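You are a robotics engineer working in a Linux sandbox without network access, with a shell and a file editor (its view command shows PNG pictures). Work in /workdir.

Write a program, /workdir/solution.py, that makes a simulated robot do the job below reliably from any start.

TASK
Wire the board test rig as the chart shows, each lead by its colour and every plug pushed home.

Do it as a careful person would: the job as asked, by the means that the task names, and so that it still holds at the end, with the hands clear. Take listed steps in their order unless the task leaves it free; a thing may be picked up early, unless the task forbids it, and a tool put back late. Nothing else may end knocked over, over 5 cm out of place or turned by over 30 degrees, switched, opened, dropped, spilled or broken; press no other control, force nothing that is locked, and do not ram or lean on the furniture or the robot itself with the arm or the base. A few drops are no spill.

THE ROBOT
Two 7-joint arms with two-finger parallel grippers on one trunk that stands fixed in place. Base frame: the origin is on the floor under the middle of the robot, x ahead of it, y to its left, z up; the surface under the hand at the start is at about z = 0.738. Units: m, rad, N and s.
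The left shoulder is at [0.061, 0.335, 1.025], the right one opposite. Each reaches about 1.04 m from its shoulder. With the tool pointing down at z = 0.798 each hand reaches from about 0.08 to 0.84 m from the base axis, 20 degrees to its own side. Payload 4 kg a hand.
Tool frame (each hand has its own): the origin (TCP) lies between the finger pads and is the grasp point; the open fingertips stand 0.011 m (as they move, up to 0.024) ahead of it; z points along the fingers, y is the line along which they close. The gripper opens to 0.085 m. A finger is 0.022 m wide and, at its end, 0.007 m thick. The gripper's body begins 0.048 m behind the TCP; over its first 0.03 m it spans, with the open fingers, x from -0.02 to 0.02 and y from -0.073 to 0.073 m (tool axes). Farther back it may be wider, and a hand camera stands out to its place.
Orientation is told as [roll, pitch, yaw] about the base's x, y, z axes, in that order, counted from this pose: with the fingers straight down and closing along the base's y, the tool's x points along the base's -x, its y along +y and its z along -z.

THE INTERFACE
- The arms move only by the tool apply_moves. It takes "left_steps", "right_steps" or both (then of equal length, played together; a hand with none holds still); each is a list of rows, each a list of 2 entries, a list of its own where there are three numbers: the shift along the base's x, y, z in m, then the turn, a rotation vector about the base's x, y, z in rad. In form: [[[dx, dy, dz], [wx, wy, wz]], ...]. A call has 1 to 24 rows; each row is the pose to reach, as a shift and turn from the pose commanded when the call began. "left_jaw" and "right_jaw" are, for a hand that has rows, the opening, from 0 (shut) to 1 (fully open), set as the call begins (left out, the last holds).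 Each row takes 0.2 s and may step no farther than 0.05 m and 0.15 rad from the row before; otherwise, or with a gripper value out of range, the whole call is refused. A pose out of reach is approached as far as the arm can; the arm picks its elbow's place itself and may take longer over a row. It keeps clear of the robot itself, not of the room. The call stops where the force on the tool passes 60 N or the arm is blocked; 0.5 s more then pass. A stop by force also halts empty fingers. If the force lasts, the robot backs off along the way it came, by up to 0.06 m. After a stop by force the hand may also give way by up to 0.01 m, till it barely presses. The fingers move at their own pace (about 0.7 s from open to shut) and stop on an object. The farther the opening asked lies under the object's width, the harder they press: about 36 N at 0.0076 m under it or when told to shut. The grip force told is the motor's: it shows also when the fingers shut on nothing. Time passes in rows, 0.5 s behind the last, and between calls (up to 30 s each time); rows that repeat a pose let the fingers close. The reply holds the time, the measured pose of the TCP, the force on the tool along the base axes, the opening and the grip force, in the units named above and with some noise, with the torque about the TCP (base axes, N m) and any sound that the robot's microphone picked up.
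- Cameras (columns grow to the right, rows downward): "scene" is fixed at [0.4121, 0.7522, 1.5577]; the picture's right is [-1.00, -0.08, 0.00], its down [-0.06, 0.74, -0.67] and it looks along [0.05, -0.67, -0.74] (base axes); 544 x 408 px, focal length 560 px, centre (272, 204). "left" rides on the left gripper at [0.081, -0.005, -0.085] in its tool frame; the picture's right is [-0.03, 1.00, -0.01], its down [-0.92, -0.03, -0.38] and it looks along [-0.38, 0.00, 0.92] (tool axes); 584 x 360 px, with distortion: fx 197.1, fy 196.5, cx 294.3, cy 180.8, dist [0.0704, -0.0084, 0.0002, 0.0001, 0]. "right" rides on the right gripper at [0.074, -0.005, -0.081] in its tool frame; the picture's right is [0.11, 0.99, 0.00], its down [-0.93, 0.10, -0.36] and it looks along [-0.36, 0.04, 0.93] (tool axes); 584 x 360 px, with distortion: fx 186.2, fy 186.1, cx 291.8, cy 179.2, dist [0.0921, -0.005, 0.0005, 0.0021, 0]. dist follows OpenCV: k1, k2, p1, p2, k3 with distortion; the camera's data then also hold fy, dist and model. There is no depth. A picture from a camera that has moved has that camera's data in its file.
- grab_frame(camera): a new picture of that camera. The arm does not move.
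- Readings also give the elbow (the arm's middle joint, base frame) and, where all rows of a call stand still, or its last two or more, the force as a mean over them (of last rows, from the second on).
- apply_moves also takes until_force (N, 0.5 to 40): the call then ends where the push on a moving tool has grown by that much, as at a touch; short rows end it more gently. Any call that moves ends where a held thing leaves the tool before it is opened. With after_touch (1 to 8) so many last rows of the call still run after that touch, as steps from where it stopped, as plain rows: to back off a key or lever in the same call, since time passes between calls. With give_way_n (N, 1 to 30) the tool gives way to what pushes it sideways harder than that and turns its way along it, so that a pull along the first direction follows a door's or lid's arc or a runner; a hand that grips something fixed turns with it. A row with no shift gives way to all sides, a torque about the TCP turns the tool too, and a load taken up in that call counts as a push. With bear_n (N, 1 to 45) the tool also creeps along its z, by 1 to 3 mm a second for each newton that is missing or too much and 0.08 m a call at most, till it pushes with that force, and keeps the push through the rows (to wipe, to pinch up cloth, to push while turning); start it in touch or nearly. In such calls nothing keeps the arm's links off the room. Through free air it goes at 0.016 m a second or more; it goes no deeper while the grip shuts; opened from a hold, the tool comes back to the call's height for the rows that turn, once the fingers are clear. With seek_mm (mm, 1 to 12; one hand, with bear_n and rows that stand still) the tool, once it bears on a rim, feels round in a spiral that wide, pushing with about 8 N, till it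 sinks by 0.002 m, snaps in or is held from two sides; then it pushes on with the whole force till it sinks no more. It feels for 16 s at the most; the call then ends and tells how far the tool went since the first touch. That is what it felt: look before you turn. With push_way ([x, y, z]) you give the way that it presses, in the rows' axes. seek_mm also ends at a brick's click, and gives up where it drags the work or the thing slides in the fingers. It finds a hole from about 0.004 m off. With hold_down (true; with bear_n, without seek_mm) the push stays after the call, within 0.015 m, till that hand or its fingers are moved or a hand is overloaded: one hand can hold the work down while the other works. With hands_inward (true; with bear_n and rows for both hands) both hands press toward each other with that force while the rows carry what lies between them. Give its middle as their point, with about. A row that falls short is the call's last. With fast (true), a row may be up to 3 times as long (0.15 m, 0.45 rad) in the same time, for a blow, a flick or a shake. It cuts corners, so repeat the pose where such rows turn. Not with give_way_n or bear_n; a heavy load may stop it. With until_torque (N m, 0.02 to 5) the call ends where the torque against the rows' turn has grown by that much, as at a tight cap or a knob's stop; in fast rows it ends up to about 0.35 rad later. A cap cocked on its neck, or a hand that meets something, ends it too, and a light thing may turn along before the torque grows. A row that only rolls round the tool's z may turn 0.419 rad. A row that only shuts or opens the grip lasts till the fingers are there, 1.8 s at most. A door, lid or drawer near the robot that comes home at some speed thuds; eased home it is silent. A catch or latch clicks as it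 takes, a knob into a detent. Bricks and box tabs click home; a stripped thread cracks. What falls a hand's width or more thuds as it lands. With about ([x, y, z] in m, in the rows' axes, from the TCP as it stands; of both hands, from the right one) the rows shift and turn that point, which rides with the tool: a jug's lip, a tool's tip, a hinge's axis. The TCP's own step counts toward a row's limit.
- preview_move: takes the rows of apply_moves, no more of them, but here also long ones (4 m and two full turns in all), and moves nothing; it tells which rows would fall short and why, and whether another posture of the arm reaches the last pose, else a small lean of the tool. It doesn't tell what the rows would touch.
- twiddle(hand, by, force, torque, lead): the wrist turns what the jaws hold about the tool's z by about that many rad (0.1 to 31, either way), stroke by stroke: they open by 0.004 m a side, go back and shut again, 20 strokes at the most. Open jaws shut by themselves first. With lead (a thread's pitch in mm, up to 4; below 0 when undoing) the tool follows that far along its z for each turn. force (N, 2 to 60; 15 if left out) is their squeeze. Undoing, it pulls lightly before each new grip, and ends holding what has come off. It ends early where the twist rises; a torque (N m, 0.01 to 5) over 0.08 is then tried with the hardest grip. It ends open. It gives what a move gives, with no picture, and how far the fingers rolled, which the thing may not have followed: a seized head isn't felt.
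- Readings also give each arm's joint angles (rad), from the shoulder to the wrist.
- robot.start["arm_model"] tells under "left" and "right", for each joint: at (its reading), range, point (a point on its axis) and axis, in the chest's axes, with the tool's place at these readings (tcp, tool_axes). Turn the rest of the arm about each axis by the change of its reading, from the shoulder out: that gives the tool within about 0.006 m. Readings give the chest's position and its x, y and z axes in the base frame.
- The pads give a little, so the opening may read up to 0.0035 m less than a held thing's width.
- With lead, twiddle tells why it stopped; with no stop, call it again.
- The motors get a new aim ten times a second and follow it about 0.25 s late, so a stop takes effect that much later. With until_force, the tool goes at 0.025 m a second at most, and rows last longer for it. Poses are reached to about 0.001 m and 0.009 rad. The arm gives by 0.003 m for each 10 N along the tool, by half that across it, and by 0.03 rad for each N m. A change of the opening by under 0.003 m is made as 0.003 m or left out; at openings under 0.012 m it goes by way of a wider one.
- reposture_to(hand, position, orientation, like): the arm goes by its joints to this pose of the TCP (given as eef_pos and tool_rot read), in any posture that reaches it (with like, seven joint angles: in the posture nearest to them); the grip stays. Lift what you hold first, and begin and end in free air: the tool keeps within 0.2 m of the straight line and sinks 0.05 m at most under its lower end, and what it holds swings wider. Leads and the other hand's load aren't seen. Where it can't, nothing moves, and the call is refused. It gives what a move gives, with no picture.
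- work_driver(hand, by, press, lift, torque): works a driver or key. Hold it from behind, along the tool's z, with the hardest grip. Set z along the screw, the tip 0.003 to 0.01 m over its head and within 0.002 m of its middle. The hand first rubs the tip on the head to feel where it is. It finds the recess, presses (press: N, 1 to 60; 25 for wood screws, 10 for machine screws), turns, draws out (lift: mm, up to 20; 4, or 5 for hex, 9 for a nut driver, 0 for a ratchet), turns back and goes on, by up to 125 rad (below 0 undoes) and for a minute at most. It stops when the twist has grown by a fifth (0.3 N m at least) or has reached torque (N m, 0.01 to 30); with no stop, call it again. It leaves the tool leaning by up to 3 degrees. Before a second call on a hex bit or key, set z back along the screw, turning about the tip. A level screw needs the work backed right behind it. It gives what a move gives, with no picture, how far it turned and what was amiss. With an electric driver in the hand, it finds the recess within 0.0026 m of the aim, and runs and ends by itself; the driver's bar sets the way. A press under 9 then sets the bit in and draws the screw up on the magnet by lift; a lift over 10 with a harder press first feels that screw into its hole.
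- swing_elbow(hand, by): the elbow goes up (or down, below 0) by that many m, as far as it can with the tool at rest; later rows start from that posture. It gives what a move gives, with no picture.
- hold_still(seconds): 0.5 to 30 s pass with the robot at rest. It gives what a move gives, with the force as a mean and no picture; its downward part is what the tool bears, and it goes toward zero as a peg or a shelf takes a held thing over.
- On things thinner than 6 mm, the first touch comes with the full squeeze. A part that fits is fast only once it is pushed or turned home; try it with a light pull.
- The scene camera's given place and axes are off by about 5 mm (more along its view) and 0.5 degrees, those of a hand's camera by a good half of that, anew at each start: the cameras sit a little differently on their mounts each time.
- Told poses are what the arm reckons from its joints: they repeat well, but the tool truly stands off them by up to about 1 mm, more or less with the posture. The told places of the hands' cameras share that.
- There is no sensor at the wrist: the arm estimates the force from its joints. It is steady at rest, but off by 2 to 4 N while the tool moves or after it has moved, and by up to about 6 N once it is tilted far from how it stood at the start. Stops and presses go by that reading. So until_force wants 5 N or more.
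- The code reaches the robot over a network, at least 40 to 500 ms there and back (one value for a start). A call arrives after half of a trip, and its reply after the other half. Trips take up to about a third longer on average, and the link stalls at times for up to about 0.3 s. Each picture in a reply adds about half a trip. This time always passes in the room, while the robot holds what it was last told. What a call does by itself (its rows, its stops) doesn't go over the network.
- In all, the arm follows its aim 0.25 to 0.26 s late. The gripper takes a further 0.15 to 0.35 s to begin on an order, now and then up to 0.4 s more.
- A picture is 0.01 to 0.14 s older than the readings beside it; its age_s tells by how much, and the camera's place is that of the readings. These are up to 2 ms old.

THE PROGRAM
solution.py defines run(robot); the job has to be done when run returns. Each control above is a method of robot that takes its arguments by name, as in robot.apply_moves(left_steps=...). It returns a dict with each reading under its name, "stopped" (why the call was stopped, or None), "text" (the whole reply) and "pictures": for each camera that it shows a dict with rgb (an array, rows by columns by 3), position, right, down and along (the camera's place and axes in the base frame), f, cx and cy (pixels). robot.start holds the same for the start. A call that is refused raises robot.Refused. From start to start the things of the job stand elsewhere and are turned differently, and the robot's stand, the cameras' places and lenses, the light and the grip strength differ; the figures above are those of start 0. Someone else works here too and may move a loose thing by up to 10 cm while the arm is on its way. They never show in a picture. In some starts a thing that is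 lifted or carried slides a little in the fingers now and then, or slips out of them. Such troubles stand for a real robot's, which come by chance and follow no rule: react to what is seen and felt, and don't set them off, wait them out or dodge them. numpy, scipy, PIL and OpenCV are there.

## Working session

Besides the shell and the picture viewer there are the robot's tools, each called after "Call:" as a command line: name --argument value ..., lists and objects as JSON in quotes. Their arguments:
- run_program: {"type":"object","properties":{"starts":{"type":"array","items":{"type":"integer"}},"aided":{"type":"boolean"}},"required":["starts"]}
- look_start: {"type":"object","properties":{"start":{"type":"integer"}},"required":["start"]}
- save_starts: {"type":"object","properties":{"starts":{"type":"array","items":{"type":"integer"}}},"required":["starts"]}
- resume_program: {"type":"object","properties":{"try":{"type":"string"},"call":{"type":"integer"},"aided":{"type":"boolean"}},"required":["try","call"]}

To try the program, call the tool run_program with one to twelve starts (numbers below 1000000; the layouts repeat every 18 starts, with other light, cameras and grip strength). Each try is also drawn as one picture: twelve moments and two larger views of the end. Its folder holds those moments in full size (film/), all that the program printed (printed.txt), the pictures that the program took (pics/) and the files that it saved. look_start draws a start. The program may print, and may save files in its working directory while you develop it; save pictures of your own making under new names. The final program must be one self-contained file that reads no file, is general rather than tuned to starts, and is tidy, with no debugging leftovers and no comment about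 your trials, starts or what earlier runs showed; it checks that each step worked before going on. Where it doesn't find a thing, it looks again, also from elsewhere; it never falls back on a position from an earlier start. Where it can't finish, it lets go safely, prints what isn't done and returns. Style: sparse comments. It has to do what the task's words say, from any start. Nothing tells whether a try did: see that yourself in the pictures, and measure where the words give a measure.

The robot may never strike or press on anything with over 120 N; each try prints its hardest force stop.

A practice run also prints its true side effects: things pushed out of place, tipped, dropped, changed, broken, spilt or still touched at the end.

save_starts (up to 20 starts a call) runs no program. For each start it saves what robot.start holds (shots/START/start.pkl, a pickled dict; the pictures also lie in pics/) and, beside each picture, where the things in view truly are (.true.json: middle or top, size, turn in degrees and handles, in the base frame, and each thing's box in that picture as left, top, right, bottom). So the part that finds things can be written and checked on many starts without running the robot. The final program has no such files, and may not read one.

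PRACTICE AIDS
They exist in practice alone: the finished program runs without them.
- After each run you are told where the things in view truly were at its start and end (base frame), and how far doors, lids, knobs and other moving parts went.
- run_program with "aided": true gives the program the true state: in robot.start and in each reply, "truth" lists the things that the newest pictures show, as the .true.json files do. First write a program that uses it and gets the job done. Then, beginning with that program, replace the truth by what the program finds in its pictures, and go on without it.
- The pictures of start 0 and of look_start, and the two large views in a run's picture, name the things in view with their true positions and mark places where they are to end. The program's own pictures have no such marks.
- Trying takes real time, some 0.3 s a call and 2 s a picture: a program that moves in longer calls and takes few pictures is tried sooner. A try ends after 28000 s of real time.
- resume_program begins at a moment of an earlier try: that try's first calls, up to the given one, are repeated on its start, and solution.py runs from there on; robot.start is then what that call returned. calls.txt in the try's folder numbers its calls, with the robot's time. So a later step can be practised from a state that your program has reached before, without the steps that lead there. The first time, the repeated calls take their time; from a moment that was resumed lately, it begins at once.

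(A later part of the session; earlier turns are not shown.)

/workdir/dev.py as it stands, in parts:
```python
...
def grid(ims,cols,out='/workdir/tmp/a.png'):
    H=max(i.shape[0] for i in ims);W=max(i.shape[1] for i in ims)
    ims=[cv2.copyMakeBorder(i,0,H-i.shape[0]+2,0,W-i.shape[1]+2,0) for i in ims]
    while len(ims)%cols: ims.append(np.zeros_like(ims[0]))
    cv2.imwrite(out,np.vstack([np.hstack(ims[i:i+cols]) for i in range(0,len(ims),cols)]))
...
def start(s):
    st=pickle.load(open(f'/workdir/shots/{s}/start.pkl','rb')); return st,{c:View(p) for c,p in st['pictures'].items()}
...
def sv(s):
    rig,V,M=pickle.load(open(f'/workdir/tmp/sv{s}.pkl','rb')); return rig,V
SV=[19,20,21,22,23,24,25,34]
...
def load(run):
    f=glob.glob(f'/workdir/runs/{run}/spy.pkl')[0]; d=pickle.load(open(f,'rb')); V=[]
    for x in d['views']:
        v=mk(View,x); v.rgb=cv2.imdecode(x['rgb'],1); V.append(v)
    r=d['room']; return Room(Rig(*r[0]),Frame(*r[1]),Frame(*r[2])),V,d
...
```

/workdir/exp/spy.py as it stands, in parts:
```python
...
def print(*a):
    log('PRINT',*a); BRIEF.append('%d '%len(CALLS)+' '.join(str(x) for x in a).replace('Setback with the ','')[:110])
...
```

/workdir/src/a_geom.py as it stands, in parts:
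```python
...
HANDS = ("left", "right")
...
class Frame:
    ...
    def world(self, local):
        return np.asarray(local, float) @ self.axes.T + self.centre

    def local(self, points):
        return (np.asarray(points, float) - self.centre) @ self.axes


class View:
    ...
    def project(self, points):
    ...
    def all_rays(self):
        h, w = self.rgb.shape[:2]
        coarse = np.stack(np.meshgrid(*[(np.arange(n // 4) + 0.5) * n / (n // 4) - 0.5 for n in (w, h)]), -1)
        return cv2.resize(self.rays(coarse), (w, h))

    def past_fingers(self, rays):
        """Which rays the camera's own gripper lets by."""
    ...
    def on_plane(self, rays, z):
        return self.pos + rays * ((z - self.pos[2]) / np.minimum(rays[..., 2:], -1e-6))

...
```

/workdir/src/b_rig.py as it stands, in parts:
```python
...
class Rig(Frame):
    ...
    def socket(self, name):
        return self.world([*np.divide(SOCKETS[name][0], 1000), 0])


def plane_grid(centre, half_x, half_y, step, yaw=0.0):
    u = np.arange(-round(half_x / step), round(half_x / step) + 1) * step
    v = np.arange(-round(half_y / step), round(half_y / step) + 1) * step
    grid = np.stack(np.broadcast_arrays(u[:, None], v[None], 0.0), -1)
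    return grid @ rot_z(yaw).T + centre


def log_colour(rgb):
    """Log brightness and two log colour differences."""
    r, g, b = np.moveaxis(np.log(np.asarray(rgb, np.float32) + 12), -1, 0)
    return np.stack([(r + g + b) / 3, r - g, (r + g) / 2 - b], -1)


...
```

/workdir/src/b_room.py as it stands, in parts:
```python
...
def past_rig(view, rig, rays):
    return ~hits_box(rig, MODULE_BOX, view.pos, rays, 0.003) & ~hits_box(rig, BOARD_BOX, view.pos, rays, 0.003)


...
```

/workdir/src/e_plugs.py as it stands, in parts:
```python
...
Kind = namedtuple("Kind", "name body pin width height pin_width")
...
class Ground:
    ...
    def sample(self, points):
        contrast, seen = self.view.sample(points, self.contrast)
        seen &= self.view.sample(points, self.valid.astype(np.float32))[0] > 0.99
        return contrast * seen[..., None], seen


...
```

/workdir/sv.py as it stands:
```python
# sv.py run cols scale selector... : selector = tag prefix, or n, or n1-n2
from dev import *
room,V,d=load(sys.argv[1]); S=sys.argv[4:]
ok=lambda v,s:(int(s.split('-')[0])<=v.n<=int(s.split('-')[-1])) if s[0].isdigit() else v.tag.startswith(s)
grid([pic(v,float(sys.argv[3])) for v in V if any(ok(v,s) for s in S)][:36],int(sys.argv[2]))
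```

```bash
cd /workdir; ls runs/022_start0 | head -20; cut -c1-220 runs/022_start0/log.txt | head -90; python3 sv.py 022_start0 3 1 after
```

```text
calls.txt
film
film.png
log.txt
pics
printed.txt
solution.py
spy.pkl
27 49s begin_lead
33 70s  take grey/barrel10 [0.7542 0.2414 0.7433] hd67 s0.88 
39 86s   pick left grey/barrel10 [0.7537 0.2411 0.7433] hd68 s0.88 0.024 
42 92s   ['pick'] left [0.7596 0.2556 0.7624] F [1.  0.3 0.8] w 0.0095 
43 94s   ['pick'] left [0.7433 0.2589 0.8494] F [0.9 1.  0.9] w 0.0  stopped in row 5 (left hand): the held thing left the tool; the commanded pose is now the measured one
43 94s PRINT Setback with the grey lead: the left hand didn't get there: stopped in row 5 (left hand): the held thing left the tool; the commanded pose is now the measured one.
43 94s recover
50 104s begin_lead
55 121s  take white/slim6 [ 0.6127 -0.3715  0.7443] hd58 s0.90 
58 134s   pick right white/slim6 [ 0.6126 -0.3709  0.7443] hd59 s0.87 0.0205 
61 141s   ['pick'] right [ 0.6198 -0.3595  0.7634] F [-0.3  1.8  3.2] w 0.0068 
62 146s  hand_over JIG USB [0.0424 0.0424 0.    ] [0.6478 0.2618 0.7383]
67 161s   ['hand_over'] left [ 0.4176 -0.194   1.2048] F [-0.3  2.   0.1] w 0.0068 
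70 167s  lay_out 
72 172s  insert JIG USB [0.0424 0.0424 0.    ]
75 178s   push_home [0.4641 0.0782 0.8225 1.4641 0.    ]
76 196s   ['push_home'] left [0.4644 0.0777 0.8269] F [1.3 4.8 8.4] w 0.0072 {'bear_n': 30, 'seek_mm': 4} the left tool went since the first touch: [0.0003, 0.0003, -0.0012]
77 198s   ['push_home'] left [0.4639 0.0773 0.8217] F [-2.3  4.9 34.7] w 0.0068 {'bear_n': 40} heard: snap
78 200s   ['begin_lead'] left [0.4646 0.0768 0.8117] F [ 1.4 -0.4 16.2] w 0.0193 
79 202s finish_lead
82 209s  take white/slim6 [0.7142 0.2393 0.7443] hd98 s0.80 [0.4639 0.0779 0.7883]
84 213s   pick left white/wide8 [0.7145 0.2386 0.7463] hd98 s0.86 0.0225 [0.4639 0.0779 0.7883]
87 219s   ['pick'] left [0.7126 0.2532 0.762 ] F [1.1 0.7 0.7] w 0.0095 
88 222s  hand_over FLASHER USB [-0.0936  0.0351  0.    ]
93 235s   ['hand_over'] right [0.5884 0.1473 0.9737] F [ 0.6 -1.9  0.6] w 0.0101 
96 238s PRINT Setback with the white lead: the right hand doesn't hold the plug as it should.
96 238s recover
97 242s  put_down 
107 258s finish_lead
109 262s  take white/wide8 [0.6503 0.247  0.7463] hd95 s0.85 [0.4639 0.0779 0.7883]
111 266s   pick left white/wide8 [0.65   0.2478 0.7463] hd96 s0.85 0.0225 [0.4639 0.0779 0.7883]
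114 272s   ['pick'] left [0.6484 0.2636 0.7625] F [1.2 1.4 0.2] w 0.0101 
115 272s PRINT Setback with the white lead: the left hand doesn't hold the plug as it should.
115 272s recover
121 282s finish_lead
123 285s  take white/wide8 [0.6499 0.2475 0.7463] hd94 s0.82 [0.4639 0.0779 0.7883]
125 289s   pick left white/wide8 [0.65   0.2479 0.7463] hd97 s0.85 0.0225 [0.4639 0.0779 0.7883]
128 295s   ['pick'] left [0.6484 0.2624 0.7624] F [2.3 0.9 2. ] w 0.0101 
129 295s PRINT Setback with the white lead: the left hand doesn't hold the plug as it should.
129 295s recover
135 304s finish_lead
137 307s  take white/wide8 [0.6499 0.2473 0.7463] hd95 s0.84 [0.4639 0.0779 0.7883]
139 312s   pick left white/wide8 [0.6497 0.248  0.7463] hd97 s0.85 0.0225 [0.4639 0.0779 0.7883]
142 318s   ['pick'] left [0.6481 0.2619 0.7631] F [1.2 0.7 0. ] w 0.0101 
143 318s PRINT Setback with the white lead: the left hand doesn't hold the plug as it should.
143 318s recover
149 327s finish_lead
151 330s  take white/wide8 [0.6498 0.2468 0.7463] hd96 s0.85 [0.4639 0.0779 0.7883]
153 334s   pick left white/wide8 [0.6499 0.2474 0.7463] hd97 s0.85 0.0225 [0.4639 0.0779 0.7883]
156 341s   ['pick'] left [0.6486 0.2619 0.7629] F [ 1.5 -0.4  1.2] w 0.0101 
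157 341s PRINT Setback with the white lead: the left hand doesn't hold the plug as it should.
157 341s recover
163 349s finish_lead
165 352s  take white/wide8 [0.65   0.2474 0.7463] hd94 s0.83 [0.4639 0.0779 0.7883]
167 356s   pick left white/wide8 [0.6503 0.2476 0.7463] hd96 s0.85 0.0225 [0.4639 0.0779 0.7883]
170 363s   ['pick'] left [0.6485 0.2624 0.7621] F [1.7 0.3 1.9] w 0.0101 
171 363s PRINT Setback with the white lead: the left hand doesn't hold the plug as it should.
171 363s recover
177 371s finish_lead
179 374s  take white/wide8 [0.6499 0.2467 0.7463] hd95 s0.85 [0.4639 0.0779 0.7883]
181 378s   pick left white/wide8 [0.6499 0.2474 0.7463] hd97 s0.85 0.0225 [0.4639 0.0779 0.7883]
184 385s   ['pick'] left [0.6493 0.2624 0.7627] F [0.5 1.1 0.3] w 0.0101 
185 385s PRINT Setback with the white lead: the left hand doesn't hold the plug as it should.
185 385s recover
191 393s finish_lead
193 396s  take white/wide8 [0.6508 0.2469 0.7463] hd94 s0.82 [0.4639 0.0779 0.7883]
195 400s   pick left white/wide8 [0.6509 0.2473 0.7463] hd96 s0.85 0.0225 [0.4639 0.0779 0.7883]
198 407s   ['pick'] left [0.6497 0.2606 0.7622] F [1.3 0.4 2.6] w 0.0101 
199 407s PRINT Setback with the white lead: the left hand doesn't hold the plug as it should.
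199 407s recover
205 415s begin_lead
211 432s  take grey/barrel10 [0.6484 0.2469 0.7433] hd89 s0.90 
214 439s   pick left grey/barrel10 [0.6514 0.2466 0.7433] hd96 s0.93 0.024 
217 446s   ['pick'] left [0.6502 0.2624 0.7622] F [1.1 0.5 0.3] w 0.0101 
218 450s  lay_out 
220 454s  hand_over DC OUT [0.03  0.052 0.   ]
225 470s   ['hand_over'] right [0.5932 0.1611 0.9753] F [ 0.  -1.5  0.4] w 0.0101 
228 476s  insert DC OUT [0.03  0.052 0.   ]
231 484s   push_home [0.595  0.1181 0.8225 2.618  0.    ]
232 492s   ['push_home'] right [0.6051 0.1157 0.8124] F [-1.3  0.8  0.5] w 0.0095 {'bear_n': 30, 'seek_mm': 4} the right tool went since the first touch: [0.0101, -0.003, -0.0184] stopped in row 4 (right hand): it sank a
233 494s   ['push_home'] right [0.6062 0.1163 0.812 ] F [-7.9 -3.5 29.4] w 0.0095 {'bear_n': 40}
234 511s   ['push_home'] right [0.6063 0.1235 0.8119] F [-5.1  0.3  8.9] w 0.0095 {'bear_n': 40, 'seek_mm': 7} the right tool went since the first touch: [-0.0001, 0.0072, 0.0]
234 511s Traceback (most recent call last):
  File "solution.py", line 1415, in run
    try: _run(Spy(robot))
         ~~~~^^^^^^^^^^^^
  File "solution.py", line 1363, in run
    job.work()
    ~~~~~~~~^^
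  File "solution.py", line 1353, in work
```

View /workdir/tmp/a.png

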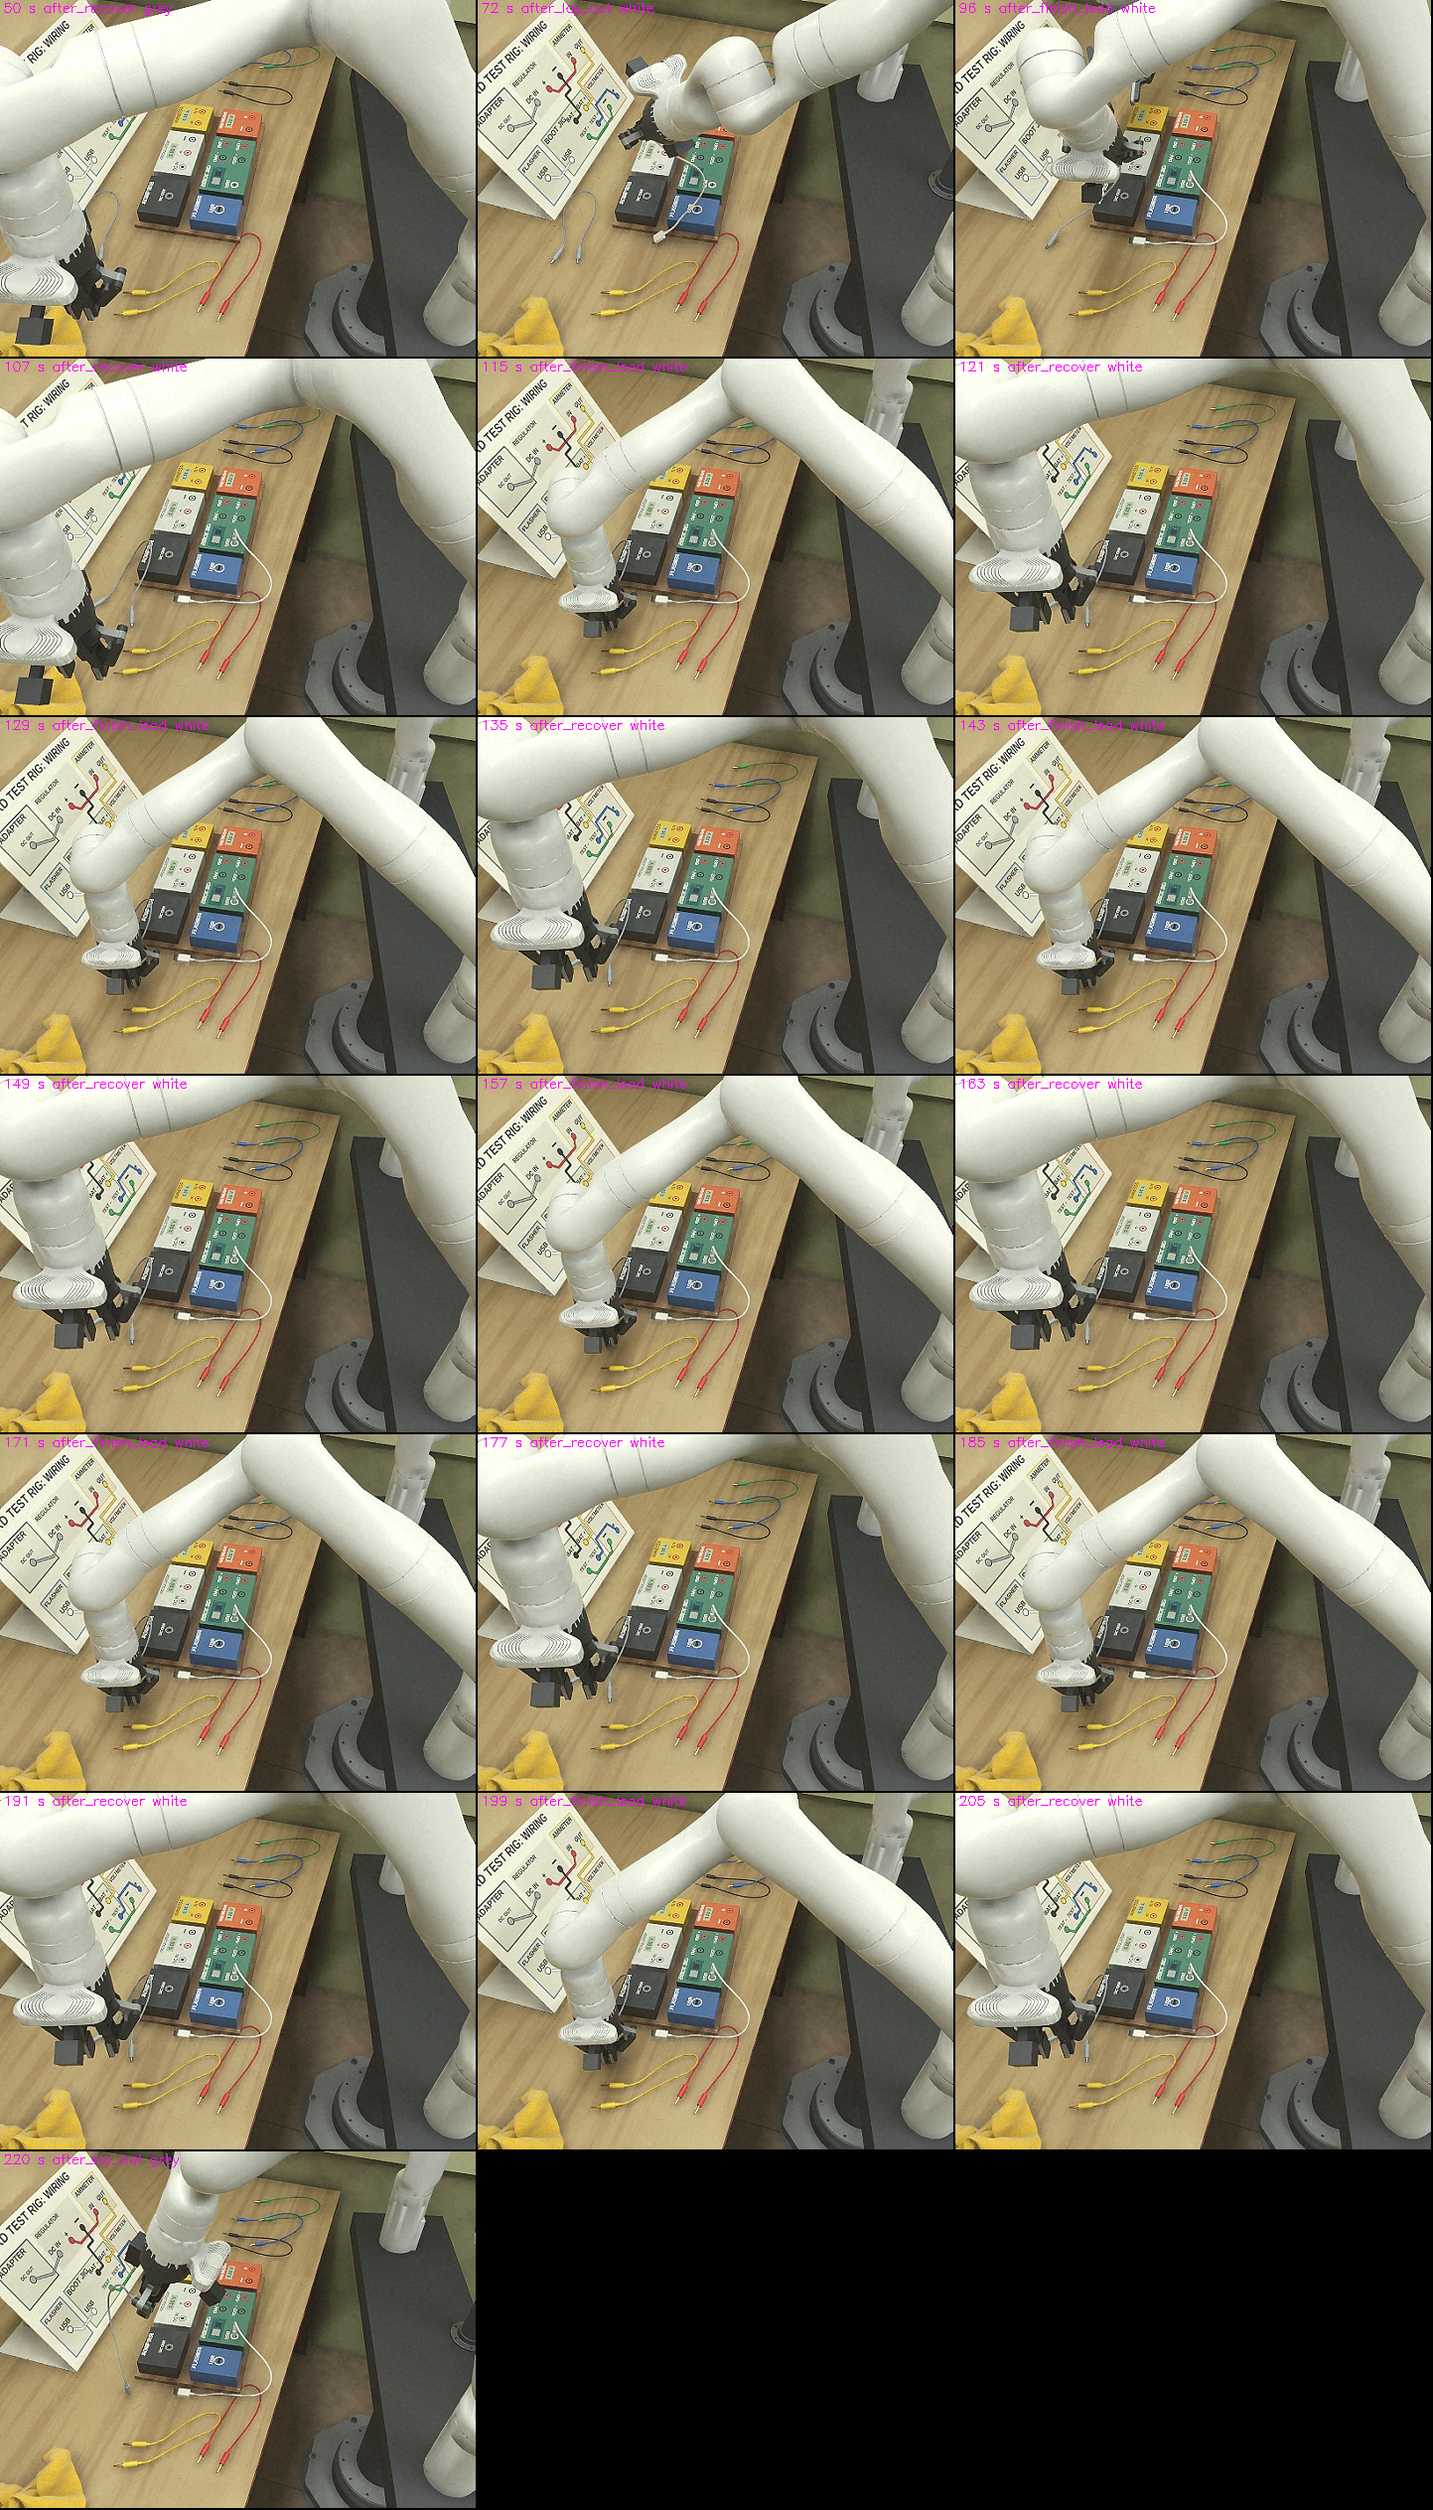

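```bash
cd /workdir; python3 sv.py 022_start0 2 1.3 insert; python3 - <<'E'
from dev import *
room,V,d=load('022_start0')
for i in range(222,234):
    n,kw,r,st=d['calls'][i]
    if 'clock' in r: print(i+1,st,{k:(len(v) if 'steps' in k else v) for k,v in kw.items()},[ (h[0],np.round(r[h+'_eef_pos'],4).tolist(),r[h+'_tool_rot'],r[h+'_wrist_force']) for h in HANDS if h+'_steps' in kw])
print(room.rig.socket('DC OUT'),room.rig.yaw)
print([v.hold for v in V if v.tag=='insert'])
E
```

```text
223 ['hand_over'] {'right_steps': 15, 'right_jaw': 0.47058823529411764} [('r', [0.594, 0.0821, 1.0176], [-0.011, 1.07, -1.578], [-0.8, -1.5, 0.2])]
224 ['hand_over'] {'right_steps': 6} [('r', [0.5931, 0.1612, 0.9748], [-0.011, 1.068, -1.579], [0.1, -1.6, -0.3])]
225 ['hand_over'] {'right_steps': 1, 'right_jaw': 0.0} [('r', [0.5932, 0.1611, 0.9753], [0.002, 1.07, -1.569], [0.0, -1.5, 0.4])]
226 ['hand_over'] {'left_steps': 1, 'left_jaw': 0.3529411764705882} [('l', [0.5932, 0.2031, 0.9733], [-0.002, -0.504, -1.567], [0.3, 1.3, 0.2])]
227 ['hand_over'] {'left_steps': 5} [('l', [0.5929, 0.3132, 0.9735], [-0.002, -0.506, -1.567], [1.4, 0.5, -0.9])]
228 ['hand_over'] {'left_steps': 9} [('l', [0.5005, 0.5604, 1.0086], [-0.002, -0.002, -1.573], [0.9, -0.2, 0.4])]
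229 ['insert'] {'right_steps': 23} [('r', [0.595, 0.1182, 0.8628], [0.0, 0.0, 2.614], [-2.3, 0.8, 0.2])]
231 ['insert'] {'right_steps': 3} [('r', [0.5952, 0.1185, 0.8367], [0.0, 0.0, 2.614], [-0.7, 1.9, -0.1])]
232 ['push_home'] {'right_steps': 4, 'push_way': [0, 0, -1], 'bear_n': 30, 'seek_mm': 4} [('r', [0.6051, 0.1157, 0.8124], [-0.016, -0.005, 2.618], [-1.3, 0.8, 0.5])]
233 ['push_home'] {'right_steps': 4, 'push_way': [0, 0, -1], 'bear_n': 40, 'give_way_n': 2} [('r', [0.6062, 0.1163, 0.812], [-0.007, 0.0, 2.618], [-7.9, -3.5, 29.4])]
234 ['push_home'] {'right_steps': 4, 'push_way': [0, 0, -1], 'bear_n': 40, 'seek_mm': 7} [('r', [0.6063, 0.1235, 0.8119], [0.002, -0.002, 2.615], [-5.1, 0.3, 8.9])]
[0.595  0.1182 0.7883] -0.10670154802868069
[('left', ('slim', 0.022, 0.0065, 0.0065, 0.012, 0.0025), array([-0.    ,  0.    ,  0.0342]), 0), ('right', ('barrel', 0.026, 0.01, 0.01, 0.01, 0.0055), array([-0.    ,  0.    ,  0.0342]), 0)]
```

View /workdir/tmp/a.png

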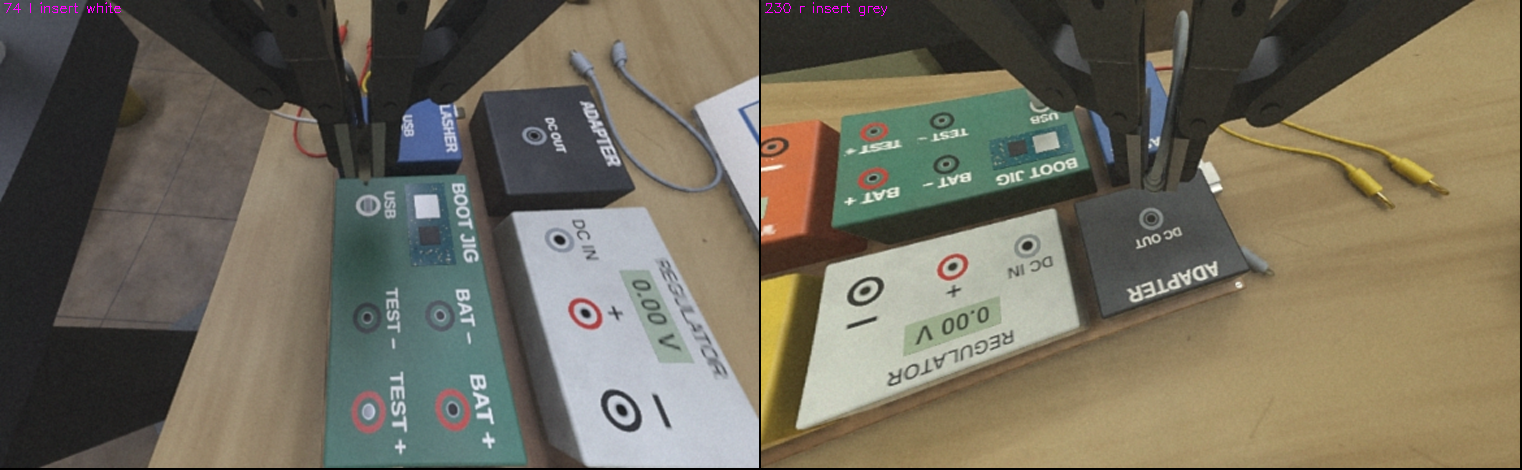

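```bash
cd /workdir; cat > inhand.py <<'E'
# inhand.py runglob : zoom on held plug in 'insert' pictures
from dev import *
ims=[]
for r in sorted(glob.glob('runs/'+sys.argv[1])):
    try: room,V,d=load(r[5:])
    except: continue
    for v in V:
        if v.tag==(sys.argv[2] if len(sys.argv)>2 else 'insert') and v.hold and v.camera!='scene':
            h,k,nose,lean=v.hold[:4]; k=Kind(*k); p,R=v.poses[h]; ax=np.array([-np.sin(lean),0,np.cos(lean)])
            pts=v.project(np.array([p+R@(nose+t*ax) for t in (-k.body,0,k.pin)])); c=pts[1].round().astype(int); s=4; n=28
            im=cv2.resize(cv2.getRectSubPix(v.rgb,(2*n+1,2*n+1),(float(c[0]),float(c[1])))[...,::-1],None,fx=s,fy=s,interpolation=cv2.INTER_CUBIC)
            im=(255*(im/255.)**0.7).astype(np.uint8)
            for q in pts: cv2.circle(im,tuple(((q-c+n+.5)*s).astype(int)),2,(255,0,255),-1)
            im=im[::-1,::-1].copy(); cv2.putText(im,'%s %d %s'%(r[14:],v.n,v.colour),(2,10),0,0.4,(0,255,255)); ims.append(im)
grid(ims[:42],min(7,len(ims)))
E
python3 inhand.py 022_start0
```

```text
(no output)
```

View /workdir/tmp/a.png

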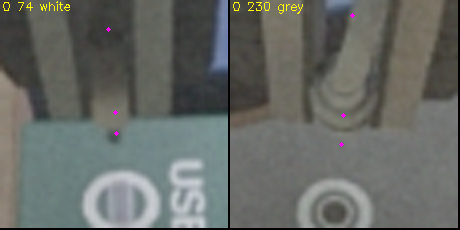

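```bash
cd /workdir
python3 - <<'E'
import re
def sub(f,a,b,n=1):
    t=open(f).read(); assert t.count(a)>=1,(f,a); open(f,'w').write(t.replace(a,b) if n==0 else t.replace(a,b,n))
open('ed.py','w').write('''def sub(f,a,b,n=1):
    f=f if '/' in f or f.endswith('.py') else __import__('glob').glob('/workdir/src/'+f+'_*.py')[0]
    t=open(f).read(); assert t.count(a)>=1 and (n==0 or t.count(a)==1),(f,a,t.count(a)); open(f,'w').write(t.replace(a,b))
def fn(f,name,new):
    """replace a def (any indent) by new text"""
    import re
    f=__import__('glob').glob('/workdir/src/'+f+'_*.py')[0]; t=open(f).read()
    m=re.search(r'^( *)def '+name+r'\\(.*\\n(?:\\1 +.*\\n|\\n)*',t,flags=re.M); assert m,name
    old=m.group(0); tail=old[len(old.rstrip('\\n')):]
    open(f,'w').write(t[:m.start()]+(new.strip('\\n')+tail if new else '')+t[m.end():])
''')
E
python3 - <<'E'
from dev import *
# regulator vs wood per hand, and neutral plug tints
for s in SV:
    rig,V=sv(s); out=[]
    for v in V:
        h=getattr(v,'hand',None)
        top=plane_grid(rig.world([0.059,-0.006,0]),0.035,0.06,0.004)
        rgb,seen=v.sample(top); seen&=v.past_fingers(top-v.pos)
        rays=v.all_rays(); x,y,_=np.abs(rig.local(v.on_plane(rays,rig.table))).transpose(2,0,1)
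        b=v.past_fingers(rays)&past_rig(v,rig,rays)&(x<0.14)&(y<0.4)&(y>0.21)
        if seen.mean()>.6 and b.sum()>500: out.append((log_colour(np.percentile(rgb[seen],70,axis=0))-log_colour(np.median(v.rgb[b],0))).round(2))
    print(s,*out)
E
```

```text
19 [ 0.5  -0.08 -0.32] [ 0.46 -0.08 -0.32] [ 0.49 -0.08 -0.29] [ 0.38 -0.06 -0.26] [ 0.49 -0.07 -0.29]
20 [ 0.31 -0.05 -0.4 ] [ 0.27 -0.06 -0.38] [ 0.27 -0.04 -0.35] [ 0.28 -0.04 -0.35]
21 [ 0.23 -0.16 -0.24] [ 0.21 -0.16 -0.23] [ 0.24 -0.14 -0.27] [ 0.25 -0.14 -0.26]
22 [ 0.43 -0.1  -0.46] [ 0.29 -0.11 -0.41] [ 0.44 -0.1  -0.45] [ 0.41 -0.11 -0.43] [ 0.33 -0.1  -0.39] [ 0.45 -0.11 -0.42]
23 [ 0.3  -0.21 -0.22] [ 0.33 -0.19 -0.21] [ 0.36 -0.22 -0.23] [ 0.26 -0.2  -0.2 ] [ 0.34 -0.21 -0.22]
24 [ 0.29 -0.05 -0.33] [ 0.3  -0.05 -0.31] [ 0.32 -0.05 -0.33] [ 0.34 -0.06 -0.33] [ 0.34 -0.05 -0.33]
25 [ 0.32 -0.15 -0.31] [ 0.37 -0.19 -0.29] [ 0.34 -0.24 -0.35] [ 0.34 -0.24 -0.33]
34 [ 0.46 -0.14 -0.24] [ 0.33 -0.14 -0.23] [ 0.44 -0.14 -0.25] [ 0.43 -0.13 -0.21] [ 0.42 -0.12 -0.2 ] [ 0.5  -0.13 -0.21]
```

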